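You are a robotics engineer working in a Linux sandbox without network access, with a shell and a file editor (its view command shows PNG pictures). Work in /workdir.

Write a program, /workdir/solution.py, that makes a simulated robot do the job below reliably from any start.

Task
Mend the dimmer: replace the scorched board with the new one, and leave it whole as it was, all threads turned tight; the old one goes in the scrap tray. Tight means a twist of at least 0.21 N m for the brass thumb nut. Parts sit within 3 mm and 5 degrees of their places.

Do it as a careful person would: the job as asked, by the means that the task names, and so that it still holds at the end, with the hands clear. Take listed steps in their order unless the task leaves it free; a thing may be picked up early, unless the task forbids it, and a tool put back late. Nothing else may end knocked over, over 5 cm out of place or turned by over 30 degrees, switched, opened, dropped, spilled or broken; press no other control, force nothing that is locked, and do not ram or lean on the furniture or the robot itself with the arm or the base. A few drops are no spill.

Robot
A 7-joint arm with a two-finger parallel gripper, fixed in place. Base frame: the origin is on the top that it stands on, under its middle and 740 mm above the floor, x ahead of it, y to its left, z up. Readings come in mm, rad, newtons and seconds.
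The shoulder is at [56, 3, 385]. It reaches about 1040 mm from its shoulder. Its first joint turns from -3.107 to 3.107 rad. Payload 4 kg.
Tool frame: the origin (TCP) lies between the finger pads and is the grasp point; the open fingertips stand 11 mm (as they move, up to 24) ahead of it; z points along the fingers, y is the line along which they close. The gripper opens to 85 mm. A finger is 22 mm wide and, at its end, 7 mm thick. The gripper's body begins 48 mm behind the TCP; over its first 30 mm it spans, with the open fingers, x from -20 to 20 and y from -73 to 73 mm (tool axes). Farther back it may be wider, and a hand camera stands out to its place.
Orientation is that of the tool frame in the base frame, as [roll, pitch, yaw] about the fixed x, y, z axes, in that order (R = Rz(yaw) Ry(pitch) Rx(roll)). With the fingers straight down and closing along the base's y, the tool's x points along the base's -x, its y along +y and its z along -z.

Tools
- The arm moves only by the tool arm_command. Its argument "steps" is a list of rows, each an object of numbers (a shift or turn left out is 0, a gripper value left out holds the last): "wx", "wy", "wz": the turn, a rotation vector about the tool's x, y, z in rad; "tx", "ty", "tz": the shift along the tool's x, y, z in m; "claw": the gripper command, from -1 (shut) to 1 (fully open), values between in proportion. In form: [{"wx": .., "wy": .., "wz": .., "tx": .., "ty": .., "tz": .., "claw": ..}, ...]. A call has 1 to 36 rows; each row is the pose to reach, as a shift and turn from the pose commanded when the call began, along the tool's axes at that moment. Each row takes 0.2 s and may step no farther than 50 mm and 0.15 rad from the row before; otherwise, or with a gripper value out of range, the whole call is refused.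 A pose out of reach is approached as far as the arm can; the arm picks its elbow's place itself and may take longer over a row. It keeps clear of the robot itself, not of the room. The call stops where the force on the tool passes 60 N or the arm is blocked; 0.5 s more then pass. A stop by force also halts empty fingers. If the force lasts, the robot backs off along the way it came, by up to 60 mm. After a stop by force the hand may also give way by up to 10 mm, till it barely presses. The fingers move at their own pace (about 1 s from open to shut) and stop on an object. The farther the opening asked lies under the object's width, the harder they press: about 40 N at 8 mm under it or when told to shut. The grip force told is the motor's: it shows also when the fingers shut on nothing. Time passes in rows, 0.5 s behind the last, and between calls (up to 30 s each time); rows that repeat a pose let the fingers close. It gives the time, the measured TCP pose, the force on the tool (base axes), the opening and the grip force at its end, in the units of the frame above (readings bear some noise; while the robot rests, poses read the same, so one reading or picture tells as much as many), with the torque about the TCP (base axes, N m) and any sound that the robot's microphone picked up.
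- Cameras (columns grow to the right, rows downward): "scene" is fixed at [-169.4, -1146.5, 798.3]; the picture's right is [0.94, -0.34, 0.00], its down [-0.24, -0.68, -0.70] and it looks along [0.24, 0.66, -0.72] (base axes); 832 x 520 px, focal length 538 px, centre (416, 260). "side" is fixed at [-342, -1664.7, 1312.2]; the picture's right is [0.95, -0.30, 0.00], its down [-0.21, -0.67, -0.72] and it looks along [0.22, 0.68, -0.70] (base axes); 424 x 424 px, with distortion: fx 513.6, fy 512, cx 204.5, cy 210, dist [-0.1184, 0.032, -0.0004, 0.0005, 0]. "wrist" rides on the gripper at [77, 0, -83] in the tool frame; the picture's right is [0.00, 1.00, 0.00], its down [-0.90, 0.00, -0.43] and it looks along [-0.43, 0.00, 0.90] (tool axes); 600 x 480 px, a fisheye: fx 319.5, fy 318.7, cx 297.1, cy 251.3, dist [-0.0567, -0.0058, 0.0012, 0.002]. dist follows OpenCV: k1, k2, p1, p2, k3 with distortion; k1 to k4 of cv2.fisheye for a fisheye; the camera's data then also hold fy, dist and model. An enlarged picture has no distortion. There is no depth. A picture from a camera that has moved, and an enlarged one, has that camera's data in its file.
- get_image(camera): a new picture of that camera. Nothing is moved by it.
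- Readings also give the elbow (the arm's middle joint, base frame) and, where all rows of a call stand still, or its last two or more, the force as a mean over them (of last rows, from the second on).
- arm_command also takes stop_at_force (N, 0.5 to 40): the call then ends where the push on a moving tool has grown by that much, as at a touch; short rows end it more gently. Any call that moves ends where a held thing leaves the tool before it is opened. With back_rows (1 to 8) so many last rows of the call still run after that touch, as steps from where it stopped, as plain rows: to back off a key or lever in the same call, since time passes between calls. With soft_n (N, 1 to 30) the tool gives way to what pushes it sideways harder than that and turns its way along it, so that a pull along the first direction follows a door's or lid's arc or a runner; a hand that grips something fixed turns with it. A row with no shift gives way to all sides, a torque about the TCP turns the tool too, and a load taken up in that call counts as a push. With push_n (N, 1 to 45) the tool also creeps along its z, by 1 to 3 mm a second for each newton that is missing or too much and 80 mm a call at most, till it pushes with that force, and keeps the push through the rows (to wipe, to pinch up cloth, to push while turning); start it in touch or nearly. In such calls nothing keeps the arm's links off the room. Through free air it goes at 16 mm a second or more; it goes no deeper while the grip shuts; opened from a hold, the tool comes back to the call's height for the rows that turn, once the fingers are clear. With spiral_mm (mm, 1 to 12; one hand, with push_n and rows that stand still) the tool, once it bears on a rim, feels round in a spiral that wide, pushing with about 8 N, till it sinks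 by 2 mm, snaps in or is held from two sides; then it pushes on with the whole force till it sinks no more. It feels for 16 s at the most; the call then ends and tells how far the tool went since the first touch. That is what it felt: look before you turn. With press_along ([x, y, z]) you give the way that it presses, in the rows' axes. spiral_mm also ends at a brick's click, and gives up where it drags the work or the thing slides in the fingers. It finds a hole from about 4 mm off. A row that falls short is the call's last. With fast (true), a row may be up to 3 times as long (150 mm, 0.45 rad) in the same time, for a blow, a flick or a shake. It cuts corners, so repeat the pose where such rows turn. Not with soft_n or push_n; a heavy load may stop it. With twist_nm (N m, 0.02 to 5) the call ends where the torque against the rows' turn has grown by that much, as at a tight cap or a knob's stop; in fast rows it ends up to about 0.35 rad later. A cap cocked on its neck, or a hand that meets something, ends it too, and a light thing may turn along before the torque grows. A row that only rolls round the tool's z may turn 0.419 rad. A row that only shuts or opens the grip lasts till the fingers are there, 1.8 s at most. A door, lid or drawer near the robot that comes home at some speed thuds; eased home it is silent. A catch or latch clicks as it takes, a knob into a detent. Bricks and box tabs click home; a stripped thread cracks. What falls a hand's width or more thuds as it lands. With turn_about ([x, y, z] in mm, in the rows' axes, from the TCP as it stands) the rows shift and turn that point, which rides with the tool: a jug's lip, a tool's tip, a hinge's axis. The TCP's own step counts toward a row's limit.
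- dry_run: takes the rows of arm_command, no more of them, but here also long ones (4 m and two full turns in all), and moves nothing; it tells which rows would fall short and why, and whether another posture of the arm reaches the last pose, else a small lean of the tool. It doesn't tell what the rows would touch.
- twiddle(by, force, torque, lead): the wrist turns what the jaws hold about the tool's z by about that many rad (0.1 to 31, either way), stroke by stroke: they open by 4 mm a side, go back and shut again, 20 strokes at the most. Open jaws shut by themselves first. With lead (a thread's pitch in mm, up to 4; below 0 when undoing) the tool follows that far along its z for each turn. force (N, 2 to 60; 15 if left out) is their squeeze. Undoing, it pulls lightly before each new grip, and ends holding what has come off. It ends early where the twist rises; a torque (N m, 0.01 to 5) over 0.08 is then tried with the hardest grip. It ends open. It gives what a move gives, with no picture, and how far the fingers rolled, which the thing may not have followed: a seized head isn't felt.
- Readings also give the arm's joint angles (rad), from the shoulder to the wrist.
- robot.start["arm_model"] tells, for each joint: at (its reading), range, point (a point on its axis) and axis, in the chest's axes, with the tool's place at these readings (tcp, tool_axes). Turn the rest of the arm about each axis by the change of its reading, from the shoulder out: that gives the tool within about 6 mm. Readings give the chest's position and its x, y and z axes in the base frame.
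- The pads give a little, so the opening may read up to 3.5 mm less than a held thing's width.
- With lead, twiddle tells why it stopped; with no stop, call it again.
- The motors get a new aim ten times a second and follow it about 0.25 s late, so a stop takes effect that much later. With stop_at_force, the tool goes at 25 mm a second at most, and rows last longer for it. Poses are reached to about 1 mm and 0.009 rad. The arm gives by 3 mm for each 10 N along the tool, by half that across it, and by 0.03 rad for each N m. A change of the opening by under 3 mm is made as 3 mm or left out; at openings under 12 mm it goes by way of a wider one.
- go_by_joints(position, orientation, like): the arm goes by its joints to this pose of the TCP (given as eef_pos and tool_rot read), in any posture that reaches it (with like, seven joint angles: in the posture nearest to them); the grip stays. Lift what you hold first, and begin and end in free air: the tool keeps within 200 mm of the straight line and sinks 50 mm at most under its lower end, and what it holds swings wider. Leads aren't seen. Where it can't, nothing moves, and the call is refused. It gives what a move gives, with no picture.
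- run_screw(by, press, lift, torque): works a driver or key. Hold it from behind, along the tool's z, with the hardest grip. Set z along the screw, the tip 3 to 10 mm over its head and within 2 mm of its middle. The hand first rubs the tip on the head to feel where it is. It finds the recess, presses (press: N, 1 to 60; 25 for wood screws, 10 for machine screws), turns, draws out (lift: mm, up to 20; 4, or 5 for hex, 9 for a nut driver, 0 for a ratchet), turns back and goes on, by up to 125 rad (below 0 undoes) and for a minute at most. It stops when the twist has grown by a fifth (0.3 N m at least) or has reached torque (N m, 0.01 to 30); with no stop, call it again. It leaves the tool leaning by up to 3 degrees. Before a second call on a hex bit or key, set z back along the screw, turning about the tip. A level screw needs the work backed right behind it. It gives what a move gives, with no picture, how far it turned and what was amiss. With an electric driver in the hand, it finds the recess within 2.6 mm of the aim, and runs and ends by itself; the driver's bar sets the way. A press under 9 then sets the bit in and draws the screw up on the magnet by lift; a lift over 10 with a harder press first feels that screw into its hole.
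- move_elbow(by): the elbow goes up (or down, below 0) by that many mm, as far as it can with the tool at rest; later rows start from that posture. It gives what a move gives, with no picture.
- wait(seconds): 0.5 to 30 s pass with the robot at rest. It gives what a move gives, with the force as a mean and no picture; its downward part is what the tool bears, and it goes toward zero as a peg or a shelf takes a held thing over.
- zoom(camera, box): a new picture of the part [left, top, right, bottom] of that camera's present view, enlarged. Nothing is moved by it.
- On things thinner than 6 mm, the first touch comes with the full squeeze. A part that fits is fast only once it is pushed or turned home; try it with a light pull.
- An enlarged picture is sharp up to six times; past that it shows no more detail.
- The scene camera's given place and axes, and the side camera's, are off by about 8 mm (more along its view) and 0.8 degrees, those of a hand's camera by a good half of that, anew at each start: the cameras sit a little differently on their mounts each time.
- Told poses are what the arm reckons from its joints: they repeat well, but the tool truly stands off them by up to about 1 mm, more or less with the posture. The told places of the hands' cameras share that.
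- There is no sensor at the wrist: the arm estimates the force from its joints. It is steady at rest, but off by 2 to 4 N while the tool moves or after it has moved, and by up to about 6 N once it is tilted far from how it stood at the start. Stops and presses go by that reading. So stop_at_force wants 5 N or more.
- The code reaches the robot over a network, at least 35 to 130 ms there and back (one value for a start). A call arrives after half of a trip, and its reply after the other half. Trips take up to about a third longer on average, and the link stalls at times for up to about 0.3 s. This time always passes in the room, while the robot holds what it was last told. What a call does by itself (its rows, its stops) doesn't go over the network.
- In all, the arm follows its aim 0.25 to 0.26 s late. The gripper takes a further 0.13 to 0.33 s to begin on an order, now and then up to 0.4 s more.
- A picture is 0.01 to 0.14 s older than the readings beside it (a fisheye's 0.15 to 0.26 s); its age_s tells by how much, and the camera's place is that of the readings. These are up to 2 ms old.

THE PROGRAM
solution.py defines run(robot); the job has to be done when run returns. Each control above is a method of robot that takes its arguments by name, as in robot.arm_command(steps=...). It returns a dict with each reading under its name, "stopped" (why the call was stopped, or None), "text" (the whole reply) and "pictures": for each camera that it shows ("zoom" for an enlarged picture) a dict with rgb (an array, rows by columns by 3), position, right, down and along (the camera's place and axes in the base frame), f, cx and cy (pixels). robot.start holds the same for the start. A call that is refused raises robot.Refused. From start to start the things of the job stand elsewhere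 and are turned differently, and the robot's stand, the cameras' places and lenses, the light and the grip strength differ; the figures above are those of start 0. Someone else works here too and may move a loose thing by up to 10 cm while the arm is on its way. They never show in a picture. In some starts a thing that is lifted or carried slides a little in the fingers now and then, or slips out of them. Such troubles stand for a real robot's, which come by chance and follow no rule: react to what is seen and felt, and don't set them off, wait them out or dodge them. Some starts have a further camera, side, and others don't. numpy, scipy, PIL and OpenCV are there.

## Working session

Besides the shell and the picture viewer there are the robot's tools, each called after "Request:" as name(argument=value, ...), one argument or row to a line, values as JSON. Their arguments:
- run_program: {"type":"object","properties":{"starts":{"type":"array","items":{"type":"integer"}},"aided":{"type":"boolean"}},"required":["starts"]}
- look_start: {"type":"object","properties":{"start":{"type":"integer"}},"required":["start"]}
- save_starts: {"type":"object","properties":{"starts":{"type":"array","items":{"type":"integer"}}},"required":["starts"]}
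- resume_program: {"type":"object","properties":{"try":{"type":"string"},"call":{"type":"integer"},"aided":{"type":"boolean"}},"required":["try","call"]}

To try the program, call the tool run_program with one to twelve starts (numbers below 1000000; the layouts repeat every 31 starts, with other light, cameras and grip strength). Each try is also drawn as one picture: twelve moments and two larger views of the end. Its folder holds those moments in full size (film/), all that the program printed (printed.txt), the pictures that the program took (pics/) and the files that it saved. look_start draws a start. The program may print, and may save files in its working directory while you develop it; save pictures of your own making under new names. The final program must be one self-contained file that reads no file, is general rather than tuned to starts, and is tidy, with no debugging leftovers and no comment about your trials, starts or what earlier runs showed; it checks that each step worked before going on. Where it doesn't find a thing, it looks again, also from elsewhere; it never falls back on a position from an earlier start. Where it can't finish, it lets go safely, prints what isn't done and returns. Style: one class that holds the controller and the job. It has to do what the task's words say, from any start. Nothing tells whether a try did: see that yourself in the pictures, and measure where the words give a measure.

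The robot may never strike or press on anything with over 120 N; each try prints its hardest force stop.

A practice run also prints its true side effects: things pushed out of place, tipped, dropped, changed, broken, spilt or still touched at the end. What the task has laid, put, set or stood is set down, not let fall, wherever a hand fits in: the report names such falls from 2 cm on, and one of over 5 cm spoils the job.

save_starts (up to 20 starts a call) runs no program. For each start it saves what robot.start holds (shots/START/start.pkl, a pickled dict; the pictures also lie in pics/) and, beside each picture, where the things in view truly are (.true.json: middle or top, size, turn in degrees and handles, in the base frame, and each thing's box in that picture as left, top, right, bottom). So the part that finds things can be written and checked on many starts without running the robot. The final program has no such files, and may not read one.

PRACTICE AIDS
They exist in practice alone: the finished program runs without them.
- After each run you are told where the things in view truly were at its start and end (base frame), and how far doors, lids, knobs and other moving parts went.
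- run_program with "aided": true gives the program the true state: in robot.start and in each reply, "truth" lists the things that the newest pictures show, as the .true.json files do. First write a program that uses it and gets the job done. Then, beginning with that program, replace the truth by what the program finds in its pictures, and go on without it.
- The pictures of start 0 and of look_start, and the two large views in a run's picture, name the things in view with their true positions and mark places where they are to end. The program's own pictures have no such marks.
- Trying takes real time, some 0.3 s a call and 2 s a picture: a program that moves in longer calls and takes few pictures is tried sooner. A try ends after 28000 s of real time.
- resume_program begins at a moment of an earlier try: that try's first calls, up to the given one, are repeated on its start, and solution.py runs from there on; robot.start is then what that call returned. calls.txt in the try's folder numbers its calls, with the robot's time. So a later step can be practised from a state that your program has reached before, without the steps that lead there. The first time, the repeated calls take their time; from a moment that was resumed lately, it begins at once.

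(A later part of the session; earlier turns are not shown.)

Request:
run_program(
  starts=[194,195,196,197,198,199,200,201,202,203,204,205],
)

```text
start 194: the program ran to its end; ended at 1434 s after 700 calls; force stops 0; side effects: none; picture: runs/060_start194/film.png
truly, at the start (base frame, mm): dimmer chassis middle [324.0, 517.0, 57.0], turned -153.0 degrees; new board middle [405.0, 361.0, 24.0], turned -162.0 degrees; vented cover middle [324.0, 517.0, 72.0], turned -153.0 degrees; brass thumb nut middle [408.0, 559.0, 103.0], turned -153.0 degrees; brass thumb nut middle [240.0, 474.0, 103.0], turned -153.0 degrees; scrap top [142.0, 296.0, 4.0], turned 120.0 degrees; leaflet middle [409.0, 92.0, 133.0], turned -134.0 degrees
truly, at the end (base frame, mm): dimmer chassis middle [324.0, 517.0, 57.0], turned -153.0 degrees; new board middle [324.0, 517.0, 54.0], turned -154.0 degrees; vented cover middle [325.0, 517.0, 72.0], turned -153.0 degrees; brass thumb nut middle [408.0, 559.0, 103.0], turned 11.0 degrees; brass thumb nut middle [240.0, 474.0, 103.0], turned 126.0 degrees; scorched board middle [141.0, 297.0, 28.0], turned -60.0 degrees; scrap top [142.0, 296.0, 4.0], turned 120.0 degrees; scrap tray middle [142.0, 296.0, 13.0], turned 120.0 degrees; leaflet middle [409.0, 92.0, 133.0], turned -134.0 degrees
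Trouble: the new board is not between the fingers.
Trouble: the new board does not show where it should.
Trouble: the second nut is not between the fingers.
The dimmer is mended.

start 195: the program ran to its end; ended at 1184 s after 637 calls; force stops 0; side effects: none; picture: runs/060_start195/film.png
truly, at the start (base frame, mm): dimmer chassis middle [495.0, 111.0, 57.0], turned -30.0 degrees; new board middle [261.0, 239.0, 24.0], turned 22.0 degrees; vented cover middle [495.0, 111.0, 72.0], turned -30.0 degrees; brass thumb nut middle [413.0, 158.0, 103.0], turned -30.0 degrees; brass thumb nut middle [576.0, 64.0, 103.0], turned -30.0 degrees; scrap top [807.0, 135.0, 4.0], turned -27.0 degrees; leaflet middle [592.0, 379.0, 133.0], turned -4.0 degrees
truly, at the end (base frame, mm): dimmer chassis middle [494.0, 110.0, 57.0], turned -30.0 degrees; new board middle [494.0, 111.0, 54.0], turned -30.0 degrees; vented cover middle [494.0, 111.0, 72.0], turned -30.0 degrees; brass thumb nut middle [413.0, 158.0, 103.0], turned 3.0 degrees; brass thumb nut middle [576.0, 63.0, 103.0], turned -72.0 degrees; scorched board middle [794.0, 141.0, 28.0], turned -27.0 degrees; scrap top [807.0, 135.0, 4.0], turned -27.0 degrees; scrap tray middle [807.0, 135.0, 13.0], turned -27.0 degrees; leaflet middle [592.0, 379.0, 133.0], turned -4.0 degrees
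Trouble: the cover is not between the fingers.
The dimmer is mended.

start 196: the program ran to its end; ended at 984 s after 555 calls; force stops 0; side effects: none; picture: runs/060_start196/film.png
truly, at the start (base frame, mm): dimmer chassis middle [363.0, 360.0, 57.0], turned 55.0 degrees; new board middle [122.0, 266.0, 24.0], turned 88.0 degrees; vented cover middle [363.0, 360.0, 72.0], turned 55.0 degrees; brass thumb nut middle [309.0, 283.0, 103.0], turned 55.0 degrees; brass thumb nut middle [417.0, 436.0, 103.0], turned 55.0 degrees; scrap top [534.0, 608.0, 4.0], turned 41.0 degrees
truly, at the end (base frame, mm): dimmer chassis middle [363.0, 360.0, 57.0], turned 55.0 degrees; new board middle [362.0, 359.0, 54.0], turned 55.0 degrees; vented cover middle [362.0, 361.0, 72.0], turned 55.0 degrees; brass thumb nut middle [308.0, 283.0, 103.0], turned 149.0 degrees; brass thumb nut middle [417.0, 436.0, 103.0], turned 83.0 degrees; scorched board middle [522.0, 599.0, 28.0], turned 41.0 degrees; scrap top [534.0, 608.0, 4.0], turned 41.0 degrees; scrap tray middle [534.0, 608.0, 13.0], turned 41.0 degrees; leaflet middle [45.0, 571.0, 133.0], turned 59.0 degrees
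The dimmer is mended.

start 197: the program ran to its end; ended at 1010 s after 540 calls; force stops 0; side effects: none; picture: runs/060_start197/film.png
truly, at the start (base frame, mm): dimmer chassis middle [339.0, 529.0, 57.0], turned -120.0 degrees; new board middle [545.0, 527.0, 24.0], turned -146.0 degrees; vented cover middle [339.0, 529.0, 72.0], turned -120.0 degrees; brass thumb nut middle [386.0, 610.0, 103.0], turned -120.0 degrees; brass thumb nut middle [292.0, 447.0, 103.0], turned -120.0 degrees; scrap top [175.0, 306.0, 4.0], turned 158.0 degrees; scrap tray middle [175.0, 306.0, 13.0], turned 158.0 degrees
truly, at the end (base frame, mm): dimmer chassis middle [339.0, 528.0, 57.0], turned -120.0 degrees; new board middle [339.0, 528.0, 54.0], turned -120.0 degrees; vented cover middle [339.0, 528.0, 72.0], turned -120.0 degrees; brass thumb nut middle [386.0, 610.0, 103.0], turned -66.0 degrees; brass thumb nut middle [292.0, 447.0, 103.0], turned 80.0 degrees; scorched board middle [173.0, 306.0, 28.0], turned -21.0 degrees; scrap top [175.0, 306.0, 4.0], turned 158.0 degrees; scrap tray middle [175.0, 306.0, 13.0], turned 158.0 degrees; leaflet middle [505.0, 203.0, 133.0], turned -124.0 degrees
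The dimmer is mended.

start 198: the program ran to its end; ended at 1036 s after 570 calls; force stops 0; side effects: none; picture: runs/060_start198/film.png
truly, at the start (base frame, mm): dimmer chassis middle [396.0, 178.0, 57.0], turned -24.0 degrees; new board middle [181.0, 122.0, 24.0], turned 107.0 degrees; vented cover middle [396.0, 178.0, 72.0], turned -24.0 degrees; brass thumb nut middle [311.0, 217.0, 103.0], turned -24.0 degrees; brass thumb nut middle [482.0, 139.0, 103.0], turned -24.0 degrees; scrap top [722.0, 122.0, 4.0], turned 10.0 degrees; leaflet middle [374.0, 412.0, 133.0], turned -1.0 degrees; scrap tray middle [722.0, 122.0, 13.0], turned 10.0 degrees
truly, at the end (base frame, mm): dimmer chassis middle [396.0, 178.0, 57.0], turned -24.0 degrees; new board middle [396.0, 177.0, 54.0], turned -24.0 degrees; vented cover middle [396.0, 178.0, 72.0], turned -24.0 degrees; brass thumb nut middle [310.0, 216.0, 103.0], turned 117.0 degrees; brass thumb nut middle [481.0, 139.0, 103.0], turned -14.0 degrees; scorched board middle [723.0, 122.0, 28.0], turned 10.0 degrees; scrap top [722.0, 122.0, 4.0], turned 10.0 degrees; leaflet middle [374.0, 412.0, 133.0], turned -1.0 degrees; scrap tray middle [722.0, 122.0, 13.0], turned 10.0 degrees
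The dimmer is mended.

start 199: the program ran to its end; ended at 988 s after 557 calls; force stops 0; side effects: none; picture: runs/060_start199/film.png
truly, at the start (base frame, mm): dimmer chassis middle [482.0, 189.0, 57.0], turned -4.0 degrees; new board middle [188.0, 246.0, 24.0], turned -9.0 degrees; vented cover middle [482.0, 189.0, 72.0], turned -4.0 degrees; brass thumb nut middle [388.0, 195.0, 103.0], turned -4.0 degrees; brass thumb nut middle [576.0, 183.0, 103.0], turned -4.0 degrees; scrap top [779.0, 129.0, 4.0], turned -30.0 degrees
truly, at the end (base frame, mm): dimmer chassis middle [482.0, 189.0, 57.0], turned -4.0 degrees; new board middle [482.0, 188.0, 54.0], turned -4.0 degrees; vented cover middle [483.0, 189.0, 72.0], turned -4.0 degrees; brass thumb nut middle [388.0, 195.0, 103.0], turned 45.0 degrees; brass thumb nut middle [576.0, 183.0, 103.0], turned 26.0 degrees; scorched board middle [767.0, 136.0, 28.0], turned -30.0 degrees; scrap top [779.0, 129.0, 4.0], turned -30.0 degrees; leaflet middle [535.0, 432.0, 133.0], turned -14.0 degrees; scrap tray middle [779.0, 129.0, 13.0], turned -30.0 degrees
The dimmer is mended.

start 200: the program ran to its end; ended at 1060 s after 612 calls; force stops 0; side effects: none; picture: runs/060_start200/film.png
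truly, at the start (base frame, mm): dimmer chassis middle [519.0, 9.0, 57.0], turned 69.0 degrees; new board middle [192.0, 133.0, 24.0], turned 24.0 degrees; vented cover middle [519.0, 9.0, 72.0], turned 69.0 degrees; brass thumb nut middle [485.0, -78.0, 103.0], turned 69.0 degrees; brass thumb nut middle [552.0, 97.0, 103.0], turned 69.0 degrees; scrap top [773.0, 60.0, 4.0], turned -37.0 degrees; scrap tray middle [773.0, 60.0, 13.0], turned -37.0 degrees; leaflet middle [478.0, 346.0, 133.0], turned 7.0 degrees
truly, at the end (base frame, mm): dimmer chassis middle [518.0, 10.0, 57.0], turned 69.0 degrees; new board middle [518.0, 9.0, 54.0], turned 69.0 degrees; vented cover middle [517.0, 9.0, 72.0], turned 69.0 degrees; brass thumb nut middle [483.0, -78.0, 103.0], turned 85.0 degrees; brass thumb nut middle [552.0, 97.0, 103.0], turned -175.0 degrees; scorched board middle [774.0, 60.0, 28.0], turned -37.0 degrees; scrap top [773.0, 60.0, 4.0], turned -37.0 degrees; leaflet middle [478.0, 346.0, 133.0], turned 7.0 degrees; scrap tray middle [773.0, 60.0, 13.0], turned -37.0 degrees
The dimmer is mended.

start 201: the program ran to its end; ended at 1065 s after 602 calls; force stops 0; side effects: none; picture: runs/060_start201/film.png
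truly, at the start (base frame, mm): dimmer chassis middle [528.0, 210.0, 57.0], turned -8.0 degrees; new board middle [516.0, -1.0, 24.0], turned -26.0 degrees; vented cover middle [528.0, 210.0, 72.0], turned -8.0 degrees; brass thumb nut middle [435.0, 222.0, 103.0], turned -8.0 degrees; brass thumb nut middle [621.0, 197.0, 103.0], turned -8.0 degrees; scrap top [825.0, 220.0, 4.0], turned -18.0 degrees
truly, at the end (base frame, mm): dimmer chassis middle [528.0, 209.0, 57.0], turned -8.0 degrees; new board middle [528.0, 209.0, 54.0], turned -8.0 degrees; vented cover middle [528.0, 209.0, 72.0], turned -8.0 degrees; brass thumb nut middle [435.0, 222.0, 103.0], turned 36.0 degrees; brass thumb nut middle [621.0, 196.0, 103.0], turned -72.0 degrees; scorched board middle [811.0, 224.0, 28.0], turned -18.0 degrees; scrap top [825.0, 220.0, 4.0], turned -18.0 degrees; leaflet middle [546.0, 431.0, 133.0], turned 2.0 degrees; scrap tray middle [825.0, 220.0, 13.0], turned -18.0 degrees; masking tape middle [895.0, 456.0, 13.0], turned 0.0 degrees
Trouble: the bar does not show where it should.
The dimmer is mended.

start 202: the program ran to its end; ended at 989 s after 549 calls; force stops 0; side effects: none; picture: runs/060_start202/film.png
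truly, at the start (base frame, mm): dimmer chassis middle [520.0, 89.0, 57.0], turned -23.0 degrees; new board middle [318.0, 55.0, 24.0], turned 75.0 degrees; vented cover middle [520.0, 89.0, 72.0], turned -23.0 degrees; brass thumb nut middle [434.0, 126.0, 103.0], turned -23.0 degrees; brass thumb nut middle [607.0, 52.0, 103.0], turned -23.0 degrees; scrap top [811.0, 89.0, 4.0], turned -24.0 degrees; leaflet middle [555.0, 334.0, 133.0], turned -3.0 degrees; scrap tray middle [811.0, 89.0, 13.0], turned -24.0 degrees
truly, at the end (base frame, mm): dimmer chassis middle [520.0, 89.0, 57.0], turned -23.0 degrees; new board middle [520.0, 89.0, 54.0], turned -23.0 degrees; vented cover middle [519.0, 89.0, 72.0], turned -24.0 degrees; brass thumb nut middle [434.0, 126.0, 103.0], turned -8.0 degrees; brass thumb nut middle [607.0, 51.0, 103.0], turned -54.0 degrees; scorched board middle [811.0, 87.0, 28.0], turned -25.0 degrees; scrap top [811.0, 89.0, 4.0], turned -24.0 degrees; scrap tray middle [811.0, 89.0, 13.0], turned -24.0 degrees; leaflet middle [555.0, 334.0, 133.0], turned -3.0 degrees
The dimmer is mended.

start 203: the program ran to its end; ended at 991 s after 553 calls; force stops 0; side effects: none; picture: runs/060_start203/film.png
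truly, at the start (base frame, mm): dimmer chassis middle [430.0, -3.0, 57.0], turned 0.0 degrees; new board middle [350.0, 125.0, 24.0], turned 161.0 degrees; vented cover middle [430.0, -3.0, 72.0], turned 0.0 degrees; brass thumb nut middle [336.0, -4.0, 103.0], turned 0.0 degrees; brass thumb nut middle [524.0, -2.0, 103.0], turned 0.0 degrees; scrap top [820.0, 86.0, 4.0], turned -35.0 degrees
truly, at the end (base frame, mm): dimmer chassis middle [430.0, -3.0, 57.0], turned 1.0 degrees; new board middle [430.0, -4.0, 54.0], turned 1.0 degrees; vented cover middle [430.0, -3.0, 72.0], turned 1.0 degrees; brass thumb nut middle [336.0, -4.0, 103.0], turned 55.0 degrees; brass thumb nut middle [524.0, -2.0, 103.0], turned 54.0 degrees; scorched board middle [821.0, 86.0, 28.0], turned -35.0 degrees; scrap top [820.0, 86.0, 4.0], turned -35.0 degrees; leaflet middle [452.0, 319.0, 133.0], turned -8.0 degrees; scrap tray middle [820.0, 86.0, 13.0], turned -35.0 degrees
The dimmer is mended.

start 204: the program ran to its end; ended at 1624 s after 672 calls; force stops 0; side effects: none; picture: runs/060_start204/film.png
truly, at the start (base frame, mm): dimmer chassis middle [436.0, 77.0, 57.0], turned -3.0 degrees; new board middle [207.0, 166.0, 24.0], turned 131.0 degrees; vented cover middle [436.0, 77.0, 72.0], turned -3.0 degrees; brass thumb nut middle [342.0, 82.0, 103.0], turned -3.0 degrees; brass thumb nut middle [530.0, 72.0, 103.0], turned -3.0 degrees; scrap top [703.0, 174.0, 4.0], turned -14.0 degrees
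truly, at the end (base frame, mm): dimmer chassis middle [436.0, 77.0, 57.0], turned -3.0 degrees; new board middle [73.0, 235.0, 24.0], turned 116.0 degrees; orange retaining bar middle [710.0, 28.0, 6.0], turned -20.0 degrees; vented cover middle [458.0, 226.0, 48.0], turned -10.0 degrees; brass thumb nut middle [278.0, 225.0, 8.0], turned 64.0 degrees; brass thumb nut middle [206.0, 260.0, 8.0], turned -150.0 degrees; scorched board middle [704.0, 173.0, 28.0], turned -14.0 degrees; scrap top [703.0, 174.0, 4.0], turned -14.0 degrees; parts bin middle [-15.0, 456.0, 63.0], turned 3.0 degrees; leaflet middle [463.0, 406.0, 133.0], turned -11.0 degrees
Trouble: the second nut is not between the fingers.
Trouble: the second nut is not between the fingers.
Trouble: the second nut is not between the fingers.
Trouble: the new board is not between the fingers.
Trouble: the new board does not show where it should.
Trouble: there is no way to move the new board.
Trouble: there is no way to move the new board.
Trouble: there is no way to move the new board.
Trouble: there is no way to move the new board.
Trouble: there is no way to move the new board.
Trouble: there is no way to move the new board.
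Not done: put the new board in; put the bar in; put the cover in; put the first nut in; put the second nut in.

start 205: the program ran to its end; ended at 1009 s after 539 calls; force stops 0; side effects: none; picture: runs/060_start205/film.png
truly, at the start (base frame, mm): dimmer chassis middle [510.0, 95.0, 57.0], turned -17.0 degrees; new board middle [252.0, 146.0, 24.0], turned -63.0 degrees; vented cover middle [510.0, 95.0, 72.0], turned -17.0 degrees; brass thumb nut middle [421.0, 123.0, 103.0], turned -17.0 degrees; brass thumb nut middle [600.0, 68.0, 103.0], turned -17.0 degrees; scrap top [817.0, 106.0, 4.0], turned -6.0 degrees; leaflet middle [545.0, 337.0, 133.0], turned 3.0 degrees
truly, at the end (base frame, mm): dimmer chassis middle [511.0, 96.0, 57.0], turned -17.0 degrees; new board middle [510.0, 96.0, 54.0], turned -17.0 degrees; vented cover middle [511.0, 95.0, 72.0], turned -18.0 degrees; brass thumb nut middle [421.0, 124.0, 103.0], turned 2.0 degrees; brass thumb nut middle [600.0, 68.0, 103.0], turned 44.0 degrees; scorched board middle [818.0, 106.0, 28.0], turned -7.0 degrees; scrap top [817.0, 106.0, 4.0], turned -6.0 degrees; leaflet middle [545.0, 337.0, 133.0], turned 3.0 degrees; scrap tray middle [817.0, 106.0, 13.0], turned -6.0 degrees
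The dimmer is mended.
```

View /workdir/runs/060_start204/film.png

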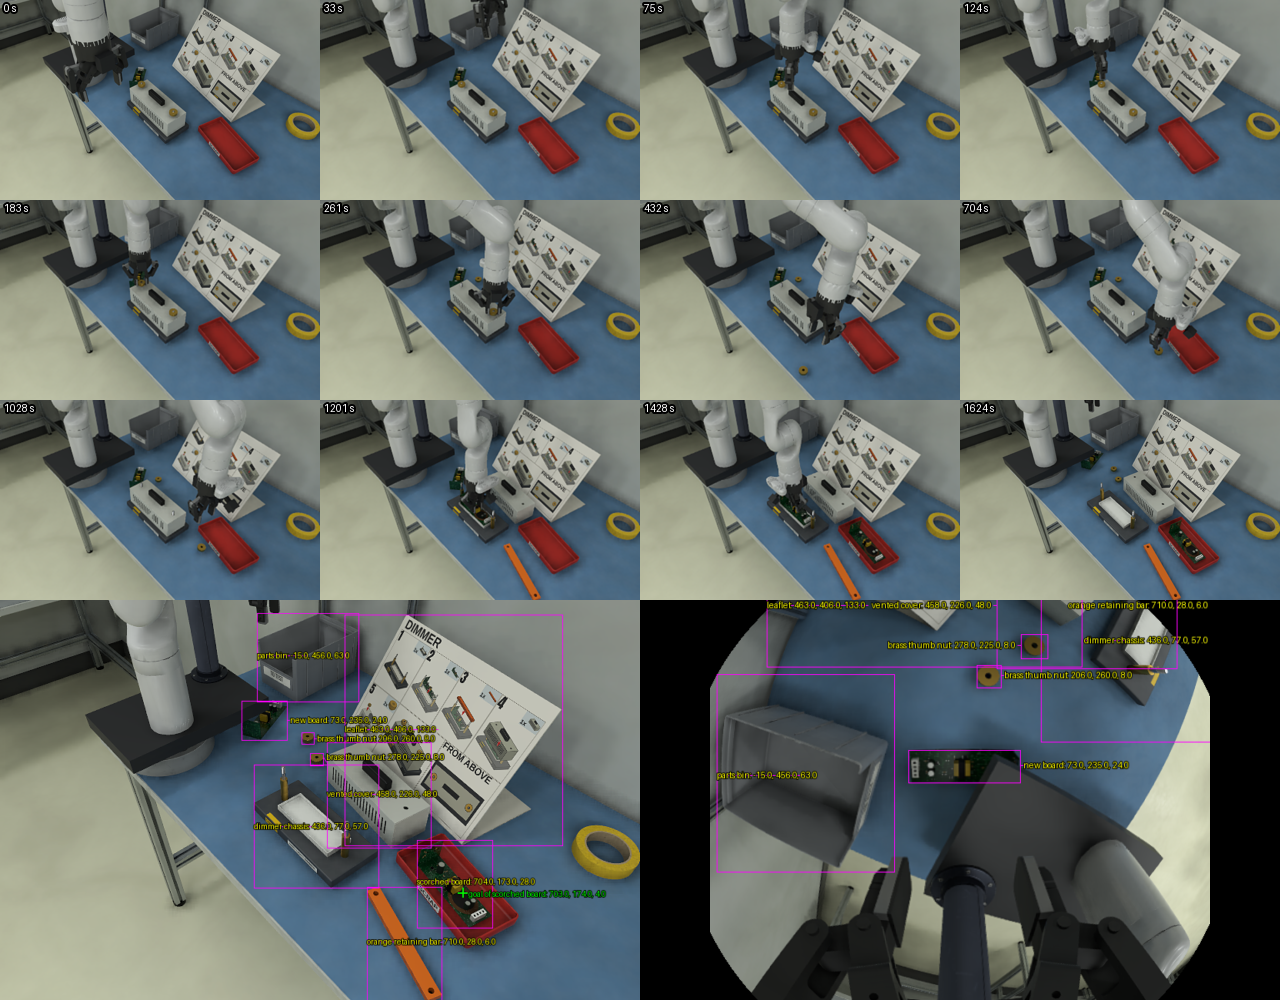

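View /workdir/runs/060_start205/film.png

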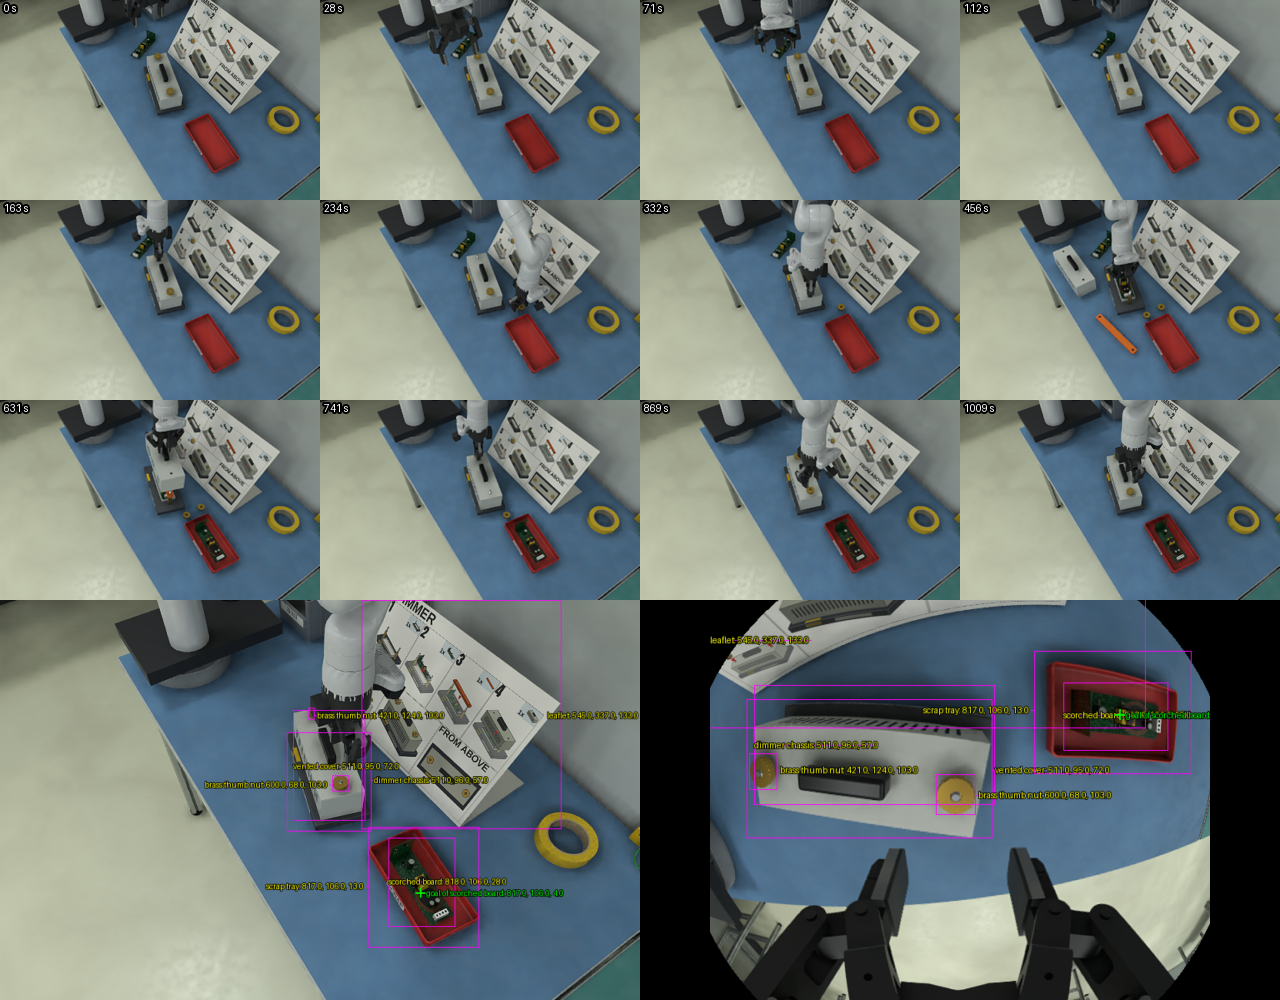

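```bash
cd /workdir && sed -n 140,620p main.py
```

```text
    """Points round a solid's bottom and top, moved outward by grow and apart by stretch."""
    ends = body.bottom - stretch, body.top + stretch
    return np.vstack([outline(body, z, spacing, grow)[:, :3] for z in ends])


def covers(body, points, grow=0):
    """Which points lie within the solid's footprint."""
    offset = np.abs(points[..., :2] - (body.x, body.y))
    if body.round:
        return norm(offset, axis=-1) <= body.length / 2 + grow
    return (offset <= np.array([body.length, body.width]) / 2 + grow + 1e-6).all(-1)


def filling(body, spacing, heights, grow=0):
    """Points all over the solid's footprint at the given heights."""
    axes = [middle + np.linspace(-0.5, 0.5, int(size / spacing) + 2) * max(size + 2 * grow, 0)
            for middle, size in ((body.x, body.length), (body.y, body.width))]
    points = lattice(*axes, heights).reshape(-1, 3)
    points = points[covers(body, points, max(grow, -body.width / 2 + 0.1))]
    return np.r_[points, outline(body, heights[0], spacing, grow)[:, :3]] if body.round else points


def hidden(eye, points, bodies):
    """Which points are out of the eye's sight behind the bodies, given as (pose, solid)."""
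    result = np.zeros(len(points), bool)
    for pose, body in bodies:
        angles = TWELFTHS if body.round else TWELFTHS[::3]
        faces = np.r_[np.c_[np.cos(angles), np.sin(angles), 0 * angles], [(0, 0, 1), (0, 0, -1)]]
        half = np.array([body.length, body.width, body.top - body.bottom]) / 2
        extent = np.abs(faces) @ half
        if body.round:
            extent[:-2] = 0.96 * half[0]
        into = inv(pose @ flat(body.x, body.y, body.bottom + half[2]))
        near = carry(into, points) @ faces.T - extent + 0.15
        far = carry(into, eye) @ faces.T - extent + 0.15
        crossing = near / (near - far + 1e-12)
        enter = np.where(near > far, crossing, 0).max(1)
        leave = np.where(near < far, crossing, 1).min(1)
        result |= (enter < leave) & (half[2] > 0)
    return result


# ------------------------------------------------------------------------------------- models

STUD_X, STUD_TOP, PITCH, THREAD_LENGTH = 94, 113, 1.25, 8
TWIST = 0.27  # N m; a nut counts as tight from 0.21
NUTS = ("first nut", "second nut")
BOARDS = ("old board", "new board")

NUT = [solid(0, 0, 5.4, 16, 28.9, colours=("yellow", "not mat")), solid(0, 0, 16, 16, 8.6),
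       solid(0, 0, 0, 5.4, 18, sharp=False), solid(0, 0, 0, 0, 18), solid(0, 0, 0, 0, 10)]
BOARD = [solid(0, 0, 0, 2, 150.4, 50.2, ("green",)), solid(-72.3, 0, 2, 47.5, 1.6, 50, ("green",)),
         solid(0, 0, 4.7, 21.8, 22.3, 18.3, ("yellow",)), solid(0, 0, 2, 23, 10, 24.3),
         solid(66.4, 0, 2, 14.2, 9.3, 26.4, ("light",)), solid(-41.9, 3, 22.8, 22.8, 10.5),
         *[solid(43.3, y, 18.5, 18.5, 8) for y in (-6, 6)]]
SHAPES = {
    "chassis": [solid(0, 0, 0, 24, 250, 116, ("grey",), sharp=False),
                solid(0, 0, 24, 30, 156, 56, ("light",), sharp=False),
                *walls(24, 34, 158, 58, 2),
                *[solid(x, 0, 24, 79, 15) for x in (-STUD_X, STUD_X)],
                *[solid(x, 0, 79, 112, 8) for x in (-STUD_X, STUD_X)]],
    "stud": [solid(0, 0, 0, 17, 8), solid(0, 0, 18, 18, 6.5)],
    "cover": [solid(0, 0, 0, 71, 230, 86, ("light",)),
              solid(0, 0, 71, 95, 80, 18, ("black",), sharp=False),
              *[solid(x, 0, 71, 71, 10.5) for x in (-STUD_X, STUD_X)]],
    "bar": [solid(0, 0, 0, 11.8, 210.3, 24, ("orange",)),
            *[solid(x, 0, 11.8, 11.8, 9.8) for x in (-STUD_X, STUD_X)]],
    "bench": [],
    "tray": [solid(0, 0, 0, 4, 208, 108, sharp=False), *walls(0, 24, 209, 109, 6, sharp=False),
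             solid(0, 0, 25, 25, 209, 109, ("red",)), solid(0, 0, 25, 25, 204.5, 104.5)],
    **dict.fromkeys(NUTS, NUT), **dict.fromkeys(BOARDS, BOARD),
}

# Ranges of log(blue / red), of green against both and of brightness, all measured from the mat's.
COLOURS = {
    "mat": ((-0.14, 0.16), (-0.06, 0.06), (-1.2, 0.6)),
    "grey": ((-0.7, -0.33), (-0.12, 0.07), (-9, 9)),
    "light": ((-0.7, -0.33), (-0.12, 0.07), (-0.1, 9)),
    "black": ((-0.75, -0.25), (-0.15, 0.1), (-9, -0.65)),
    "green": ((-0.95, 0.1), (0.1, 9), (-9, 9)),
    "yellow": ((-9, -0.9), (0.13, 9), (-9, 9)),
    "orange": ((-9, -1.0), (-0.25, 0.16), (-9, 9)),
    "red": ((-9, -0.9), (-9, -0.25), (-9, 9)),
}

# Where each part sits on the chassis, and how far above that it first meets what guides it.
SEATS = {"cover": flat(z=24), "bar": flat(z=79), **dict.fromkeys(BOARDS, flat(z=30)),
         NUTS[0]: flat(-STUD_X, 0, 95), NUTS[1]: flat(STUD_X, 0, 95)}
ENTRY = {"cover": 20, "bar": 34, **dict.fromkeys(BOARDS, 4), **dict.fromkeys(NUTS, 10)}

# How each part may be gripped: the fingertips' place and yaw, the width there, and a cost.
GRIPS = {
    "cover": [(flat(0, 0, 76.5, yaw), 18, 0) for yaw in (0, np.pi)],
    "bar": [(flat(0, 0, 3, yaw), 24, 0) for yaw in (0, np.pi)],
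    **dict.fromkeys(NUTS, [(flat(0, 0, 3, yaw), 29.5, 0) for yaw in TWELFTHS]),
    **dict.fromkeys(BOARDS, [(flat(0, 0, 8.5, yaw), 24.2, 0) for yaw in (0, np.pi)]
                    + [(flat(0, y, 8.5, yaw), 22.3, 0.5 + abs(y) / 4)
                       for y in (0, -9, 9) for yaw in (-np.pi / 2, np.pi / 2)]),
}

# More grips for a part that lies on its side or on its back: the fingertips' frame and the width.
SIDE_GRIPS = {
    "cover": [(rolled(-90 * side, 23 * side, 35.5), 71) for side in (-1, 1)],
    "bar": [(rolled(-90 * side, 3 * side, 5.9), 11.8) for side in (-1, 1)],
    **dict.fromkeys(BOARDS, [(rolled(-90 * side, 2 * side, 11.5), 23) for side in (-1, 1)]),
    **dict.fromkeys(NUTS, [(rolled(-90 * side, -7 * side, 10.7) @ flat(yaw=np.pi / 2), 29.5)
                           for side in (-1, 1)]
                    + [(rolled(180, 0, 14) @ flat(yaw=yaw), 29.5) for yaw in TWELFTHS[:6]]),
}

# How many degrees from upright a fallen part may be let go: it topples or is turned on from there.
RELEASES = {"cover": (0, 32, 90), "bar": (0, 56, 90), **dict.fromkeys(BOARDS, (0, 50, 90)),
            **dict.fromkeys(NUTS, (0, 28, 104, 180))}

# The kinds of grasp, from the first choice to the last resort.
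PLAIN, MAKESHIFT, PINCH = range(3)

# The robot: its stand's plate, foot and mast; the camera and the wrist in the tool frame; its
# links, and how near to the shoulder and how far from it the wrist may go.
STAND = [solid(15, 43, 0, 101, 210, 346), solid(60, 0, 0, 300, 100), solid(-40, 165, 0, 900, 64)]
CAMERA, WRIST = np.array([77, 0, -82.5]), np.array([0, 0, -309.5])
UPPER_ARM, FOREARM, WRIST_RANGE = 421, 314, np.array([254, 724])

# How much wider than a part the fingers open, how high over it they wait, and the room to lift it.
SPREAD, HOVER, LIFT = 20, 55, 120

# The maps of the bench, and the middles of their cells taken three by three.
CELL, MAP_SPAN = 2, 1020
COARSE = lattice(*[np.arange(3 - MAP_SPAN, MAP_SPAN, 3 * CELL)] * 2, [0])[:, :, 0]
BLOCK = np.ones((3, 3), np.uint8)

# How far a pose may be off, in each shift and turn, when it is fitted to a picture.
LEVEL = (8, 8, 0.01, 1e-5, 1e-5, 0.1)
ON_THREAD = (3, 3, 4, 1e-5, 1e-5, 1e-5)
FREE = (6, 6, 6, 0.2, 0.2, 0.2)
IN_HAND = (4, 0.5, 4, 0.01, 0.1, 0.01)


def hand(gap):
    """The hand's solids in the tool frame: the seven that its camera can see come first."""
    tip = np.interp(gap, (30, 45, 65, 85), (23.5, 21.6, 17.5, 11))
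    link = min(40, 73.5 - gap / 2)
    return [*[solid(0, side * (gap / 2 + 5), -5, tip, 22, 10) for side in (-1, 1)],
            *[solid(0, side * (gap / 2 + 10), -40, tip - 26, 28, 19) for side in (-1, 1)],
            *[solid(0, side * (gap + link) / 2, -90, tip - 52, 38, link) for side in (-1, 1)],
            solid(0, 0, -100, -58, 40, 84), solid(0, 0, -90, -48, 38, 146),
            solid(0, 0, -300, -85, 84), solid(-40, 0, -120, -83, 24, 40),
            solid(69, 0, -125, -80, 62, 28), solid(84, 0, -80, -66, 32, 28),
            solid(56, 0, -162, -140, 44, 94), solid(0, 0, -360, -265, 140)]


def skin(bodies, grow=0):
    """Points all over the solids' surfaces."""
    points = []
    for body in bodies:
        ends = body.bottom - grow, body.top + grow
        points.append(filling(body, 8, ends, grow))
        points += [outline(body, z, 8, grow)[:, :3] for z in np.arange(*ends, 16)]
    return np.vstack(points)


@lru_cache
def hand_skin(gap):
    """Points all over the hand, in the tool frame, with a margin round all but the fingertips."""
    return np.r_[skin(hand(gap)[:2]), skin(hand(gap)[2:], 4)]


def touches(name, points):
    """Whether any of the points, given in the part's frame, is in the part or close beside it."""
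    heights = points[:, 2]
    return any(covers(body, points[(body.bottom < heights) & (heights < body.top + 1)], 3).any()
               for body in SHAPES[name] if body.top > body.bottom)


def makeshift_grips(name):
    """Grips for a part that lies on its side or hard by something else, each with the spread."""
    grips = GRIPS[name] + [(tips @ flat(yaw=yaw), width, 0)
                           for tips, width in SIDE_GRIPS[name] for yaw in (0, np.pi)]
    shifts = (0, -45, 45, -80, 80, -95, 95) if name == "bar" else (0,)
    return [(flat(x) @ tips, width, cost + abs(x) / 30 + (SPREAD - spread) / 6, spread)
            for (tips, width, cost), x, spread in product(grips, shifts, (SPREAD, 8))]


def gripping(tips, lean):
    """The tool's pose with its fingertips at that frame, leant by that angle."""
    pads = tips @ flat(z=7 * np.cos(lean) + 11 * abs(np.sin(lean)))
    return pads @ downward(0, lean) @ flat(z=-16.5)


@lru_cache
def grasps(name, kind=PLAIN):
    """The ways to hold a part, each with the tool's pose in the part's frame and, for a nut, the
    spin that brings the line of the fingers onto its x axis."""
    grips = [(*grip, SPREAD) for grip in GRIPS[name]] if kind == PLAIN else makeshift_grips(name)
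    leans, result = np.radians(np.arange(-42 if kind == PLAIN else -56, 43, 7)), []
    for (tips, width, cost, spread), lean in product(grips, leans):
        pose, opening = gripping(tips, lean), min(width + spread, 85)
        if not touches(name, carry(pose, hand_skin(opening))):
            spin = np.arctan2(-tips[1, 1], tips[0, 1]) if name in NUTS else 0
            result.append(SimpleNamespace(
                pose=pose, width=width, play=5, opening=opening, yaw=heading(tips), spin=spin,
                cost=cost + 4 * abs(lean), kind=kind))
    return sorted(result, key=lambda grasp: grasp.cost)


def pinches(name, pose):
    """Grasps from above, askew or off its middle, for a nut that has come to rest against
    something. It may turn to suit the fingers, so there is much play in their gap."""
    place = *carry(pose, core(name))[:2], carry(pose, skin(NUT))[:, 2].min() + 2.5
    yaws, leans = np.radians(np.arange(0, 360, 10)), np.radians(np.arange(-42, 43, 14))
    return [SimpleNamespace(pose=inv(pose) @ gripping(flat(*place, yaw) @ flat(shift), lean),
                            width=23, play=12, opening=39, spin=0,
                            cost=abs(shift) / 3 + 4 * abs(lean), kind=PINCH)
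            for yaw, shift, lean in product(yaws, (0, -5, 5, -10, 10), leans)]


@lru_cache
def lying(name, degrees):
    """The pose of a part that is rolled out of the upright, over the origin and touching down."""
    attitude = rolled(degrees)
    points = carry(attitude, np.vstack([rims(body, 4) for body in SHAPES[name]]))
    return flat(*-(points.min(0) + points.max(0))[:2] / 2, -points[:, 2].min()) @ attitude


def size(name):
    """A part's length, width and height."""
    return np.max([(body.length, body.width, body.top) for body in SHAPES[name]], axis=0)


def core(name):
    """The middle of a part's main solid."""
    return np.array([0, 0, SHAPES[name][0].bottom + SHAPES[name][0].top]) / 2


def corners(name):
    return lattice((-0.5, 0.5), (-0.5, 0.5), (0, 1)).reshape(-1, 3) * size(name)


def mismatch(name, pose, goal):
    """How far the part's farthest corner is from where it would be at the goal."""
    points = [(0, 0, 0)] if name in NUTS else corners(name)
    return norm(carry(pose, points) - carry(goal, points), axis=1).max()


def cells(points):
    """The index of the map cells under the points."""
    index = np.clip((points[..., :2] + MAP_SPAN) / CELL, 0, 2 * MAP_SPAN / CELL - 1).astype(int)
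    return index[..., 0], index[..., 1]


def stamp(heights, bodies, grow):
    """Raises a height map to the tops of the bodies, given as (pose, solid)."""
    for pose, body in (item for item in bodies if item[1].top > item[1].bottom):
        points = carry(pose, rims(body, 2, grow, 0))
        hull = cv2.convexHull(np.stack(cells(points)[::-1], -1).astype(np.int32))
        left, top, width, height = cv2.boundingRect(hull)
        patch = np.zeros((height, width), np.float32)
        cv2.fillConvexPoly(patch, hull - (left, top), points[:, 2].max())
        window = heights[top:top + height, left:left + width]
        np.maximum(window, patch, out=window)
    return heights


def widened(image, length):
    """The map with its high places grown outward by that length."""
    across = 2 * int(length / CELL) + 1
    return cv2.dilate(image, np.ones((across, across), np.uint8))


def inland(mask):
    """How far each cell lies inside the mask."""
    return CELL * cv2.distanceTransform(mask.astype(np.uint8), cv2.DIST_L2, 5)


# ----------------------------------------------------------------------------------- pictures

def make_view(picture, mount=np.zeros(6)):
    """A picture with its camera's pose; mount is how the camera truly sits against the told one."""
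    axes = np.c_[picture["right"], picture["down"], picture["along"]]
    told = frame(picture["position"], Rotation.from_matrix(axes).as_rotvec())
    image = cv2.GaussianBlur(picture["rgb"].astype(np.float32), (0, 0), 0.9)
    return SimpleNamespace(
        told=told, pose=nudged(told, mount), image=image, masks={},
        usable=np.ones(image.shape[:2], np.uint8),
        focal=np.array([picture["f"], picture.get("fy") or picture["f"]]),
        centre=np.array([picture["cx"], picture["cy"]]) - 0.5,
        fisheye=picture["dist"] if picture.get("model") == "fisheye" else None)


def project(view, points):
    """The pixels at which the points show."""
    local = (points - view.pose[:3, 3]) @ view.pose[:3, :3]
    slope = local[..., :2] / np.maximum(local[..., 2:], 1e-3)
    if view.fisheye is not None:
        radius = norm(slope, axis=-1, keepdims=True) + 1e-9
        angle = np.arctan(radius)
        slope = slope / radius * angle * np.polyval([*view.fisheye[::-1], 1], angle ** 2)
    return np.clip(slope * view.focal + view.centre, -5000, 5000)


def sample(image, pixels, mode=cv2.INTER_NEAREST):
    """The image's values at the pixels, zero outside it."""
    count = pixels.size // 2
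    spots = np.resize(pixels.astype(np.float32), (count // 256 + 1, 256, 2))
    values = cv2.remap(image, spots, None, mode).reshape(-1, *image.shape[2:])
    return values[:count].reshape(pixels.shape[:-1] + image.shape[2:])


def blank_out(view, pose, bodies):
    """Marks as unusable what the solids at that pose cover, and a fisheye's black corners."""
    for body in bodies:
        pixels = project(view, carry(pose, filling(body, 10, (body.bottom, body.top), 1)))
        cv2.fillConvexPoly(view.usable, cv2.convexHull(pixels.astype(np.int32)), 0)
    if view.fisheye is not None:
        pixels = lattice(*map(np.arange, view.usable.shape))[..., ::-1]
        view.usable[norm((pixels - view.centre) / view.focal, axis=-1) > 0.95] = 0
    view.masks = {}


def colour_mask(view, colour):
    """Which usable pixels have that colour. The blue mat serves as the colour chart."""
    if not view.masks:
        red, green, blue = np.log(view.image + 6).transpose(2, 0, 1)
        tones = np.dstack([blue - red, green - (red + blue) / 2, (red + green + blue) / 3])
        lit = tones[(view.usable > 0) & (tones[..., 2] > 3.3)]
        counts, blues, greens = np.histogram2d(*lit.T[:2], (30, 16), ((0.1, 1), (-0.1, 0.22)))
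        votes = cv2.GaussianBlur(counts, (0, 0), 1) * blues[1:, None] ** 3
        row, column = np.unravel_index(votes.argmax(), votes.shape)
        peak = np.array([blues[row] + 0.015, greens[column] + 0.01])
        mat = lit[(np.abs(lit[:, :2] - peak) < (0.08, 0.04)).all(1)]
        tones -= np.median(mat, 0) if len(mat) > 500 else (0.5, 0.05, 4.6)
        for name, ranges in COLOURS.items():
            view.masks[name] = (cv2.inRange(tones, *zip(*ranges)) > 0) * view.usable
        view.masks["not mat"] = view.usable - view.masks["mat"]
    return view.masks[colour]


def probes(bodies):
    """Where each colour of the bodies shows from above (weight > 0) and just ends (weight < 0)."""
    result = []
    for pose, body in bodies:
        for colour in body.colours if body.length > 4 else ():
            spacing = max(5, (body.length + body.width) / 12)
            inset = min(4, body.width / 8)
            inside = carry(pose, outline(body, body.top, spacing, -inset)[:, :3])
            inside = inside[~hidden(carry(pose, (0, 0, 1e5)), inside, bodies)]
            around = carry(pose, outline(body, body.top, spacing, inset + 2)[:, :3])
            if len(inside) > 3:
                weight = np.sqrt(body.length + body.width)
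                result += [(point, colour, weight / len(inside)) for point in inside]
                result += [(point, colour, -weight / len(around)) for point in around]
    return result


def search(views, bodies, near, span, yaws, shunned=()):
    """The level pose within span of near at which the bodies' colours match the views best.

    Returns it with its score, which is 1 for a perfect match. Places within 20 mm of a shunned
    pose are left out, and of two equal matches the nearer one wins.
    """
    tests, step = probes(bodies), 3 if span < 300 else 5
    border = int(max(norm(point[:2]) for point, _, _ in tests) / step) + 2
    half = int(span / step) + border
    axis = np.arange(-half, half + 1) * step
    ground = lattice(axis, axis, [0])[:, :, 0] + near[:3, 3]
    overhead = [(1 + (norm((ground - view.pose[:3, 3])[..., :2], axis=-1) / 150) ** 2) ** -2
                for view in views]
    maps = {}
    for height, colour in {(round(point[2]), colour) for point, colour, _ in tests}:
        votes, looks = 3e-6, 1e-5
        for view, weight in zip(views, overhead):
            pixels = project(view, ground + (0, 0, height))
            votes = votes + weight * sample(colour_mask(view, colour), pixels)
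            looks = looks + weight * sample(view.usable, pixels)
        maps[height, colour] = cv2.GaussianBlur((votes / looks).astype(np.float32), (0, 0), 0.6)
    places = ground[border:-border, border:-border]
    cost = 0.04 * norm(places - near[:3, 3], axis=-1) / span
    for pose in shunned:
        cost[norm(places[..., :2] - pose[:2, 3], axis=-1) < 20] = 9
    total = sum(max(weight, 0) for _, _, weight in tests)
    count, best = len(places), (None, -9)
    for yaw in yaws:
        score = -cost.astype(np.float32)
        shifts = np.round(carry(flat(yaw=yaw), [test[0] for test in tests]) / step).astype(int)
        for (point, colour, weight), (row, column, _) in zip(tests, shifts + border):
            patch = maps[round(point[2]), colour][row:row + count, column:column + count]
            score += np.float32(weight / total) * patch
        if score.max() > best[1]:
            best = flat(*places[np.unravel_index(score.argmax(), score.shape)], yaw), score.max()
    return best


def facets(body):
    """Points all over a solid, taken as a box, and their outward normals scaled by their areas."""
    half = np.array([body.length, body.width, body.top - body.bottom]) / 2
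    half[:2] *= 0.89 if body.round else 1
    counts = np.clip(np.sqrt(half), 2, 9).astype(int)
    points, normals = [], []
    for axis, side in product(range(3), (-1, 1)):
        axes = [(np.arange(count) + 0.5) * 2 / count - 1 for count in counts]
        axes[axis] = [side]
        face = lattice(*axes).reshape(-1, 3)
        points += list(face * half + (body.x, body.y, body.bottom + half[2]))
        normals += [side * np.eye(3)[axis] * half.prod() / half[axis] / len(face)] * len(face)
    return np.array(points), np.array(normals)


def swarm(score, places, body):
    """Breeds guesses at the pose of a solid that lies near one of the places in any attitude;
    returns the pose, about the solid's middle, that scores best."""
    random = np.random.default_rng(0)
    places = random.choice(places, 4000)
    turns = Rotation.from_euler("xyz", random.uniform(-1, 1, places.shape) * (np.pi, 0.4, np.pi))
    sizes = np.array([body.length, body.width, body.width])
    strides = np.r_[np.sqrt(sizes), 12 / sizes[[1, 0, 0]]]
    for scatter in np.geomspace(1, 0.1, 14):
        parents = np.tile(np.argsort(-score(places, turns))[:60], 15)
        steps = scatter * strides * random.normal(size=(len(parents), 6))
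        steps[:60] = 0
        places = places[parents] + turns[parents].apply(steps[:, :3])
        turns = turns[parents] * Rotation.from_rotvec(steps[:, 3:])
    return frame(places[0], turns[0].as_rotvec())


def visible_edges(view, bodies, pose, others):
    """The points and tangents, in the part's frame, of those edges that the view can show."""
    eye = view.pose[:3, 3]
    edges = []
    for body in bodies:
        if not body.sharp:
            continue
        spacing = 2.5 if body.length < 100 else 4
        edges += [outline(body, z, spacing) for z in {body.top, body.bottom}]
        if body.round:
            toward = carry(inv(pose), eye)[:2] - (body.x, body.y)
            spread = np.arccos(min(1, body.length / 2 / norm(toward)))
            for angle in np.arctan2(toward[1], toward[0]) + np.array([-spread, spread]):
                x, y, _ = carry(flat(body.x, body.y, 0, angle), (body.length / 2, 0, 0))
                heights = np.arange(body.bottom + 2, body.top - 1, 2)
                if norm(toward) > 0.2 * norm(eye - pose[:3, 3]):
                    edges += [[(x, y, z, 0, 0, 1)] for z in heights]
    edges = np.vstack(edges)
    points = carry(pose, edges[:, :3])
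    seen = sample(view.usable, project(view, points)) > 0
    return edges[seen & ~hidden(eye, points, [(pose, body) for body in bodies] + list(others))]


def edge_candidates(view, edges, pose, reach):
    """For each model edge point, the strongest steps in the picture across it, within reach."""
    points = carry(pose, edges[:, :3])
    pixels = project(view, points)
    along = project(view, carry(pose, edges[:, :3] + 0.2 * edges[:, 3:])) - pixels
    along /= norm(along, axis=1, keepdims=True) + 1e-9
    across = along[:, ::-1] * (1, -1)
    scale = norm(points - view.pose[:3, 3], axis=1, keepdims=True) / view.focal[0]
    width = int(np.clip(reach / np.median(scale), 3, 90)) + 2
    steps = np.arange(-width, width + 1)
    strip = (pixels[:, None, None] + across[:, None, None] * steps[:, None, None]
             + along[:, None, None] * np.arange(-2, 3)[:, None])
    profile = sample(view.image, strip, cv2.INTER_LINEAR).mean(2)
    slope = norm(profile[:, 2:] - profile[:, :-2], axis=2) / 2
    before, here, after = slope[:, :-2], slope[:, 1:-1], slope[:, 2:]
    peak = (here > before) & (here >= after) & (here > 2)
    peak &= sample(view.usable, strip[:, 2:-2, 2]) > 0
    offsets = steps[2:-2] + 0.5 * (before - after) / np.minimum(before - 2 * here + after, -1e-6)
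    strength = np.where(peak, here / (here + 6), 0)
    best = np.argsort(-strength, axis=1)[:, :5]
    return (pixels, across * scale, np.take_along_axis(offsets, best, 1) * scale,
            np.take_along_axis(strength, best, 1))


def edge_evidence(view, bodies, others, pose, pivot, reach):
    """The part's edges in one view: its visible edge points, their candidates in the picture, and
    how far each point moves across its edge for each shift and turn of the pivot frame."""
    edges = visible_edges(view, bodies, pose, others)
    if len(edges) < 12:
        return None
    pixels, normals, offsets, strength = edge_candidates(view, edges, pose, reach)
    slopes = np.empty((len(edges), 6))
    for axis, small in enumerate(np.diag([0.1] * 3 + [0.001] * 3)):
        shifted = project(view, carry(nudged(pivot, small) @ inv(pivot) @ pose, edges[:, :3]))
```

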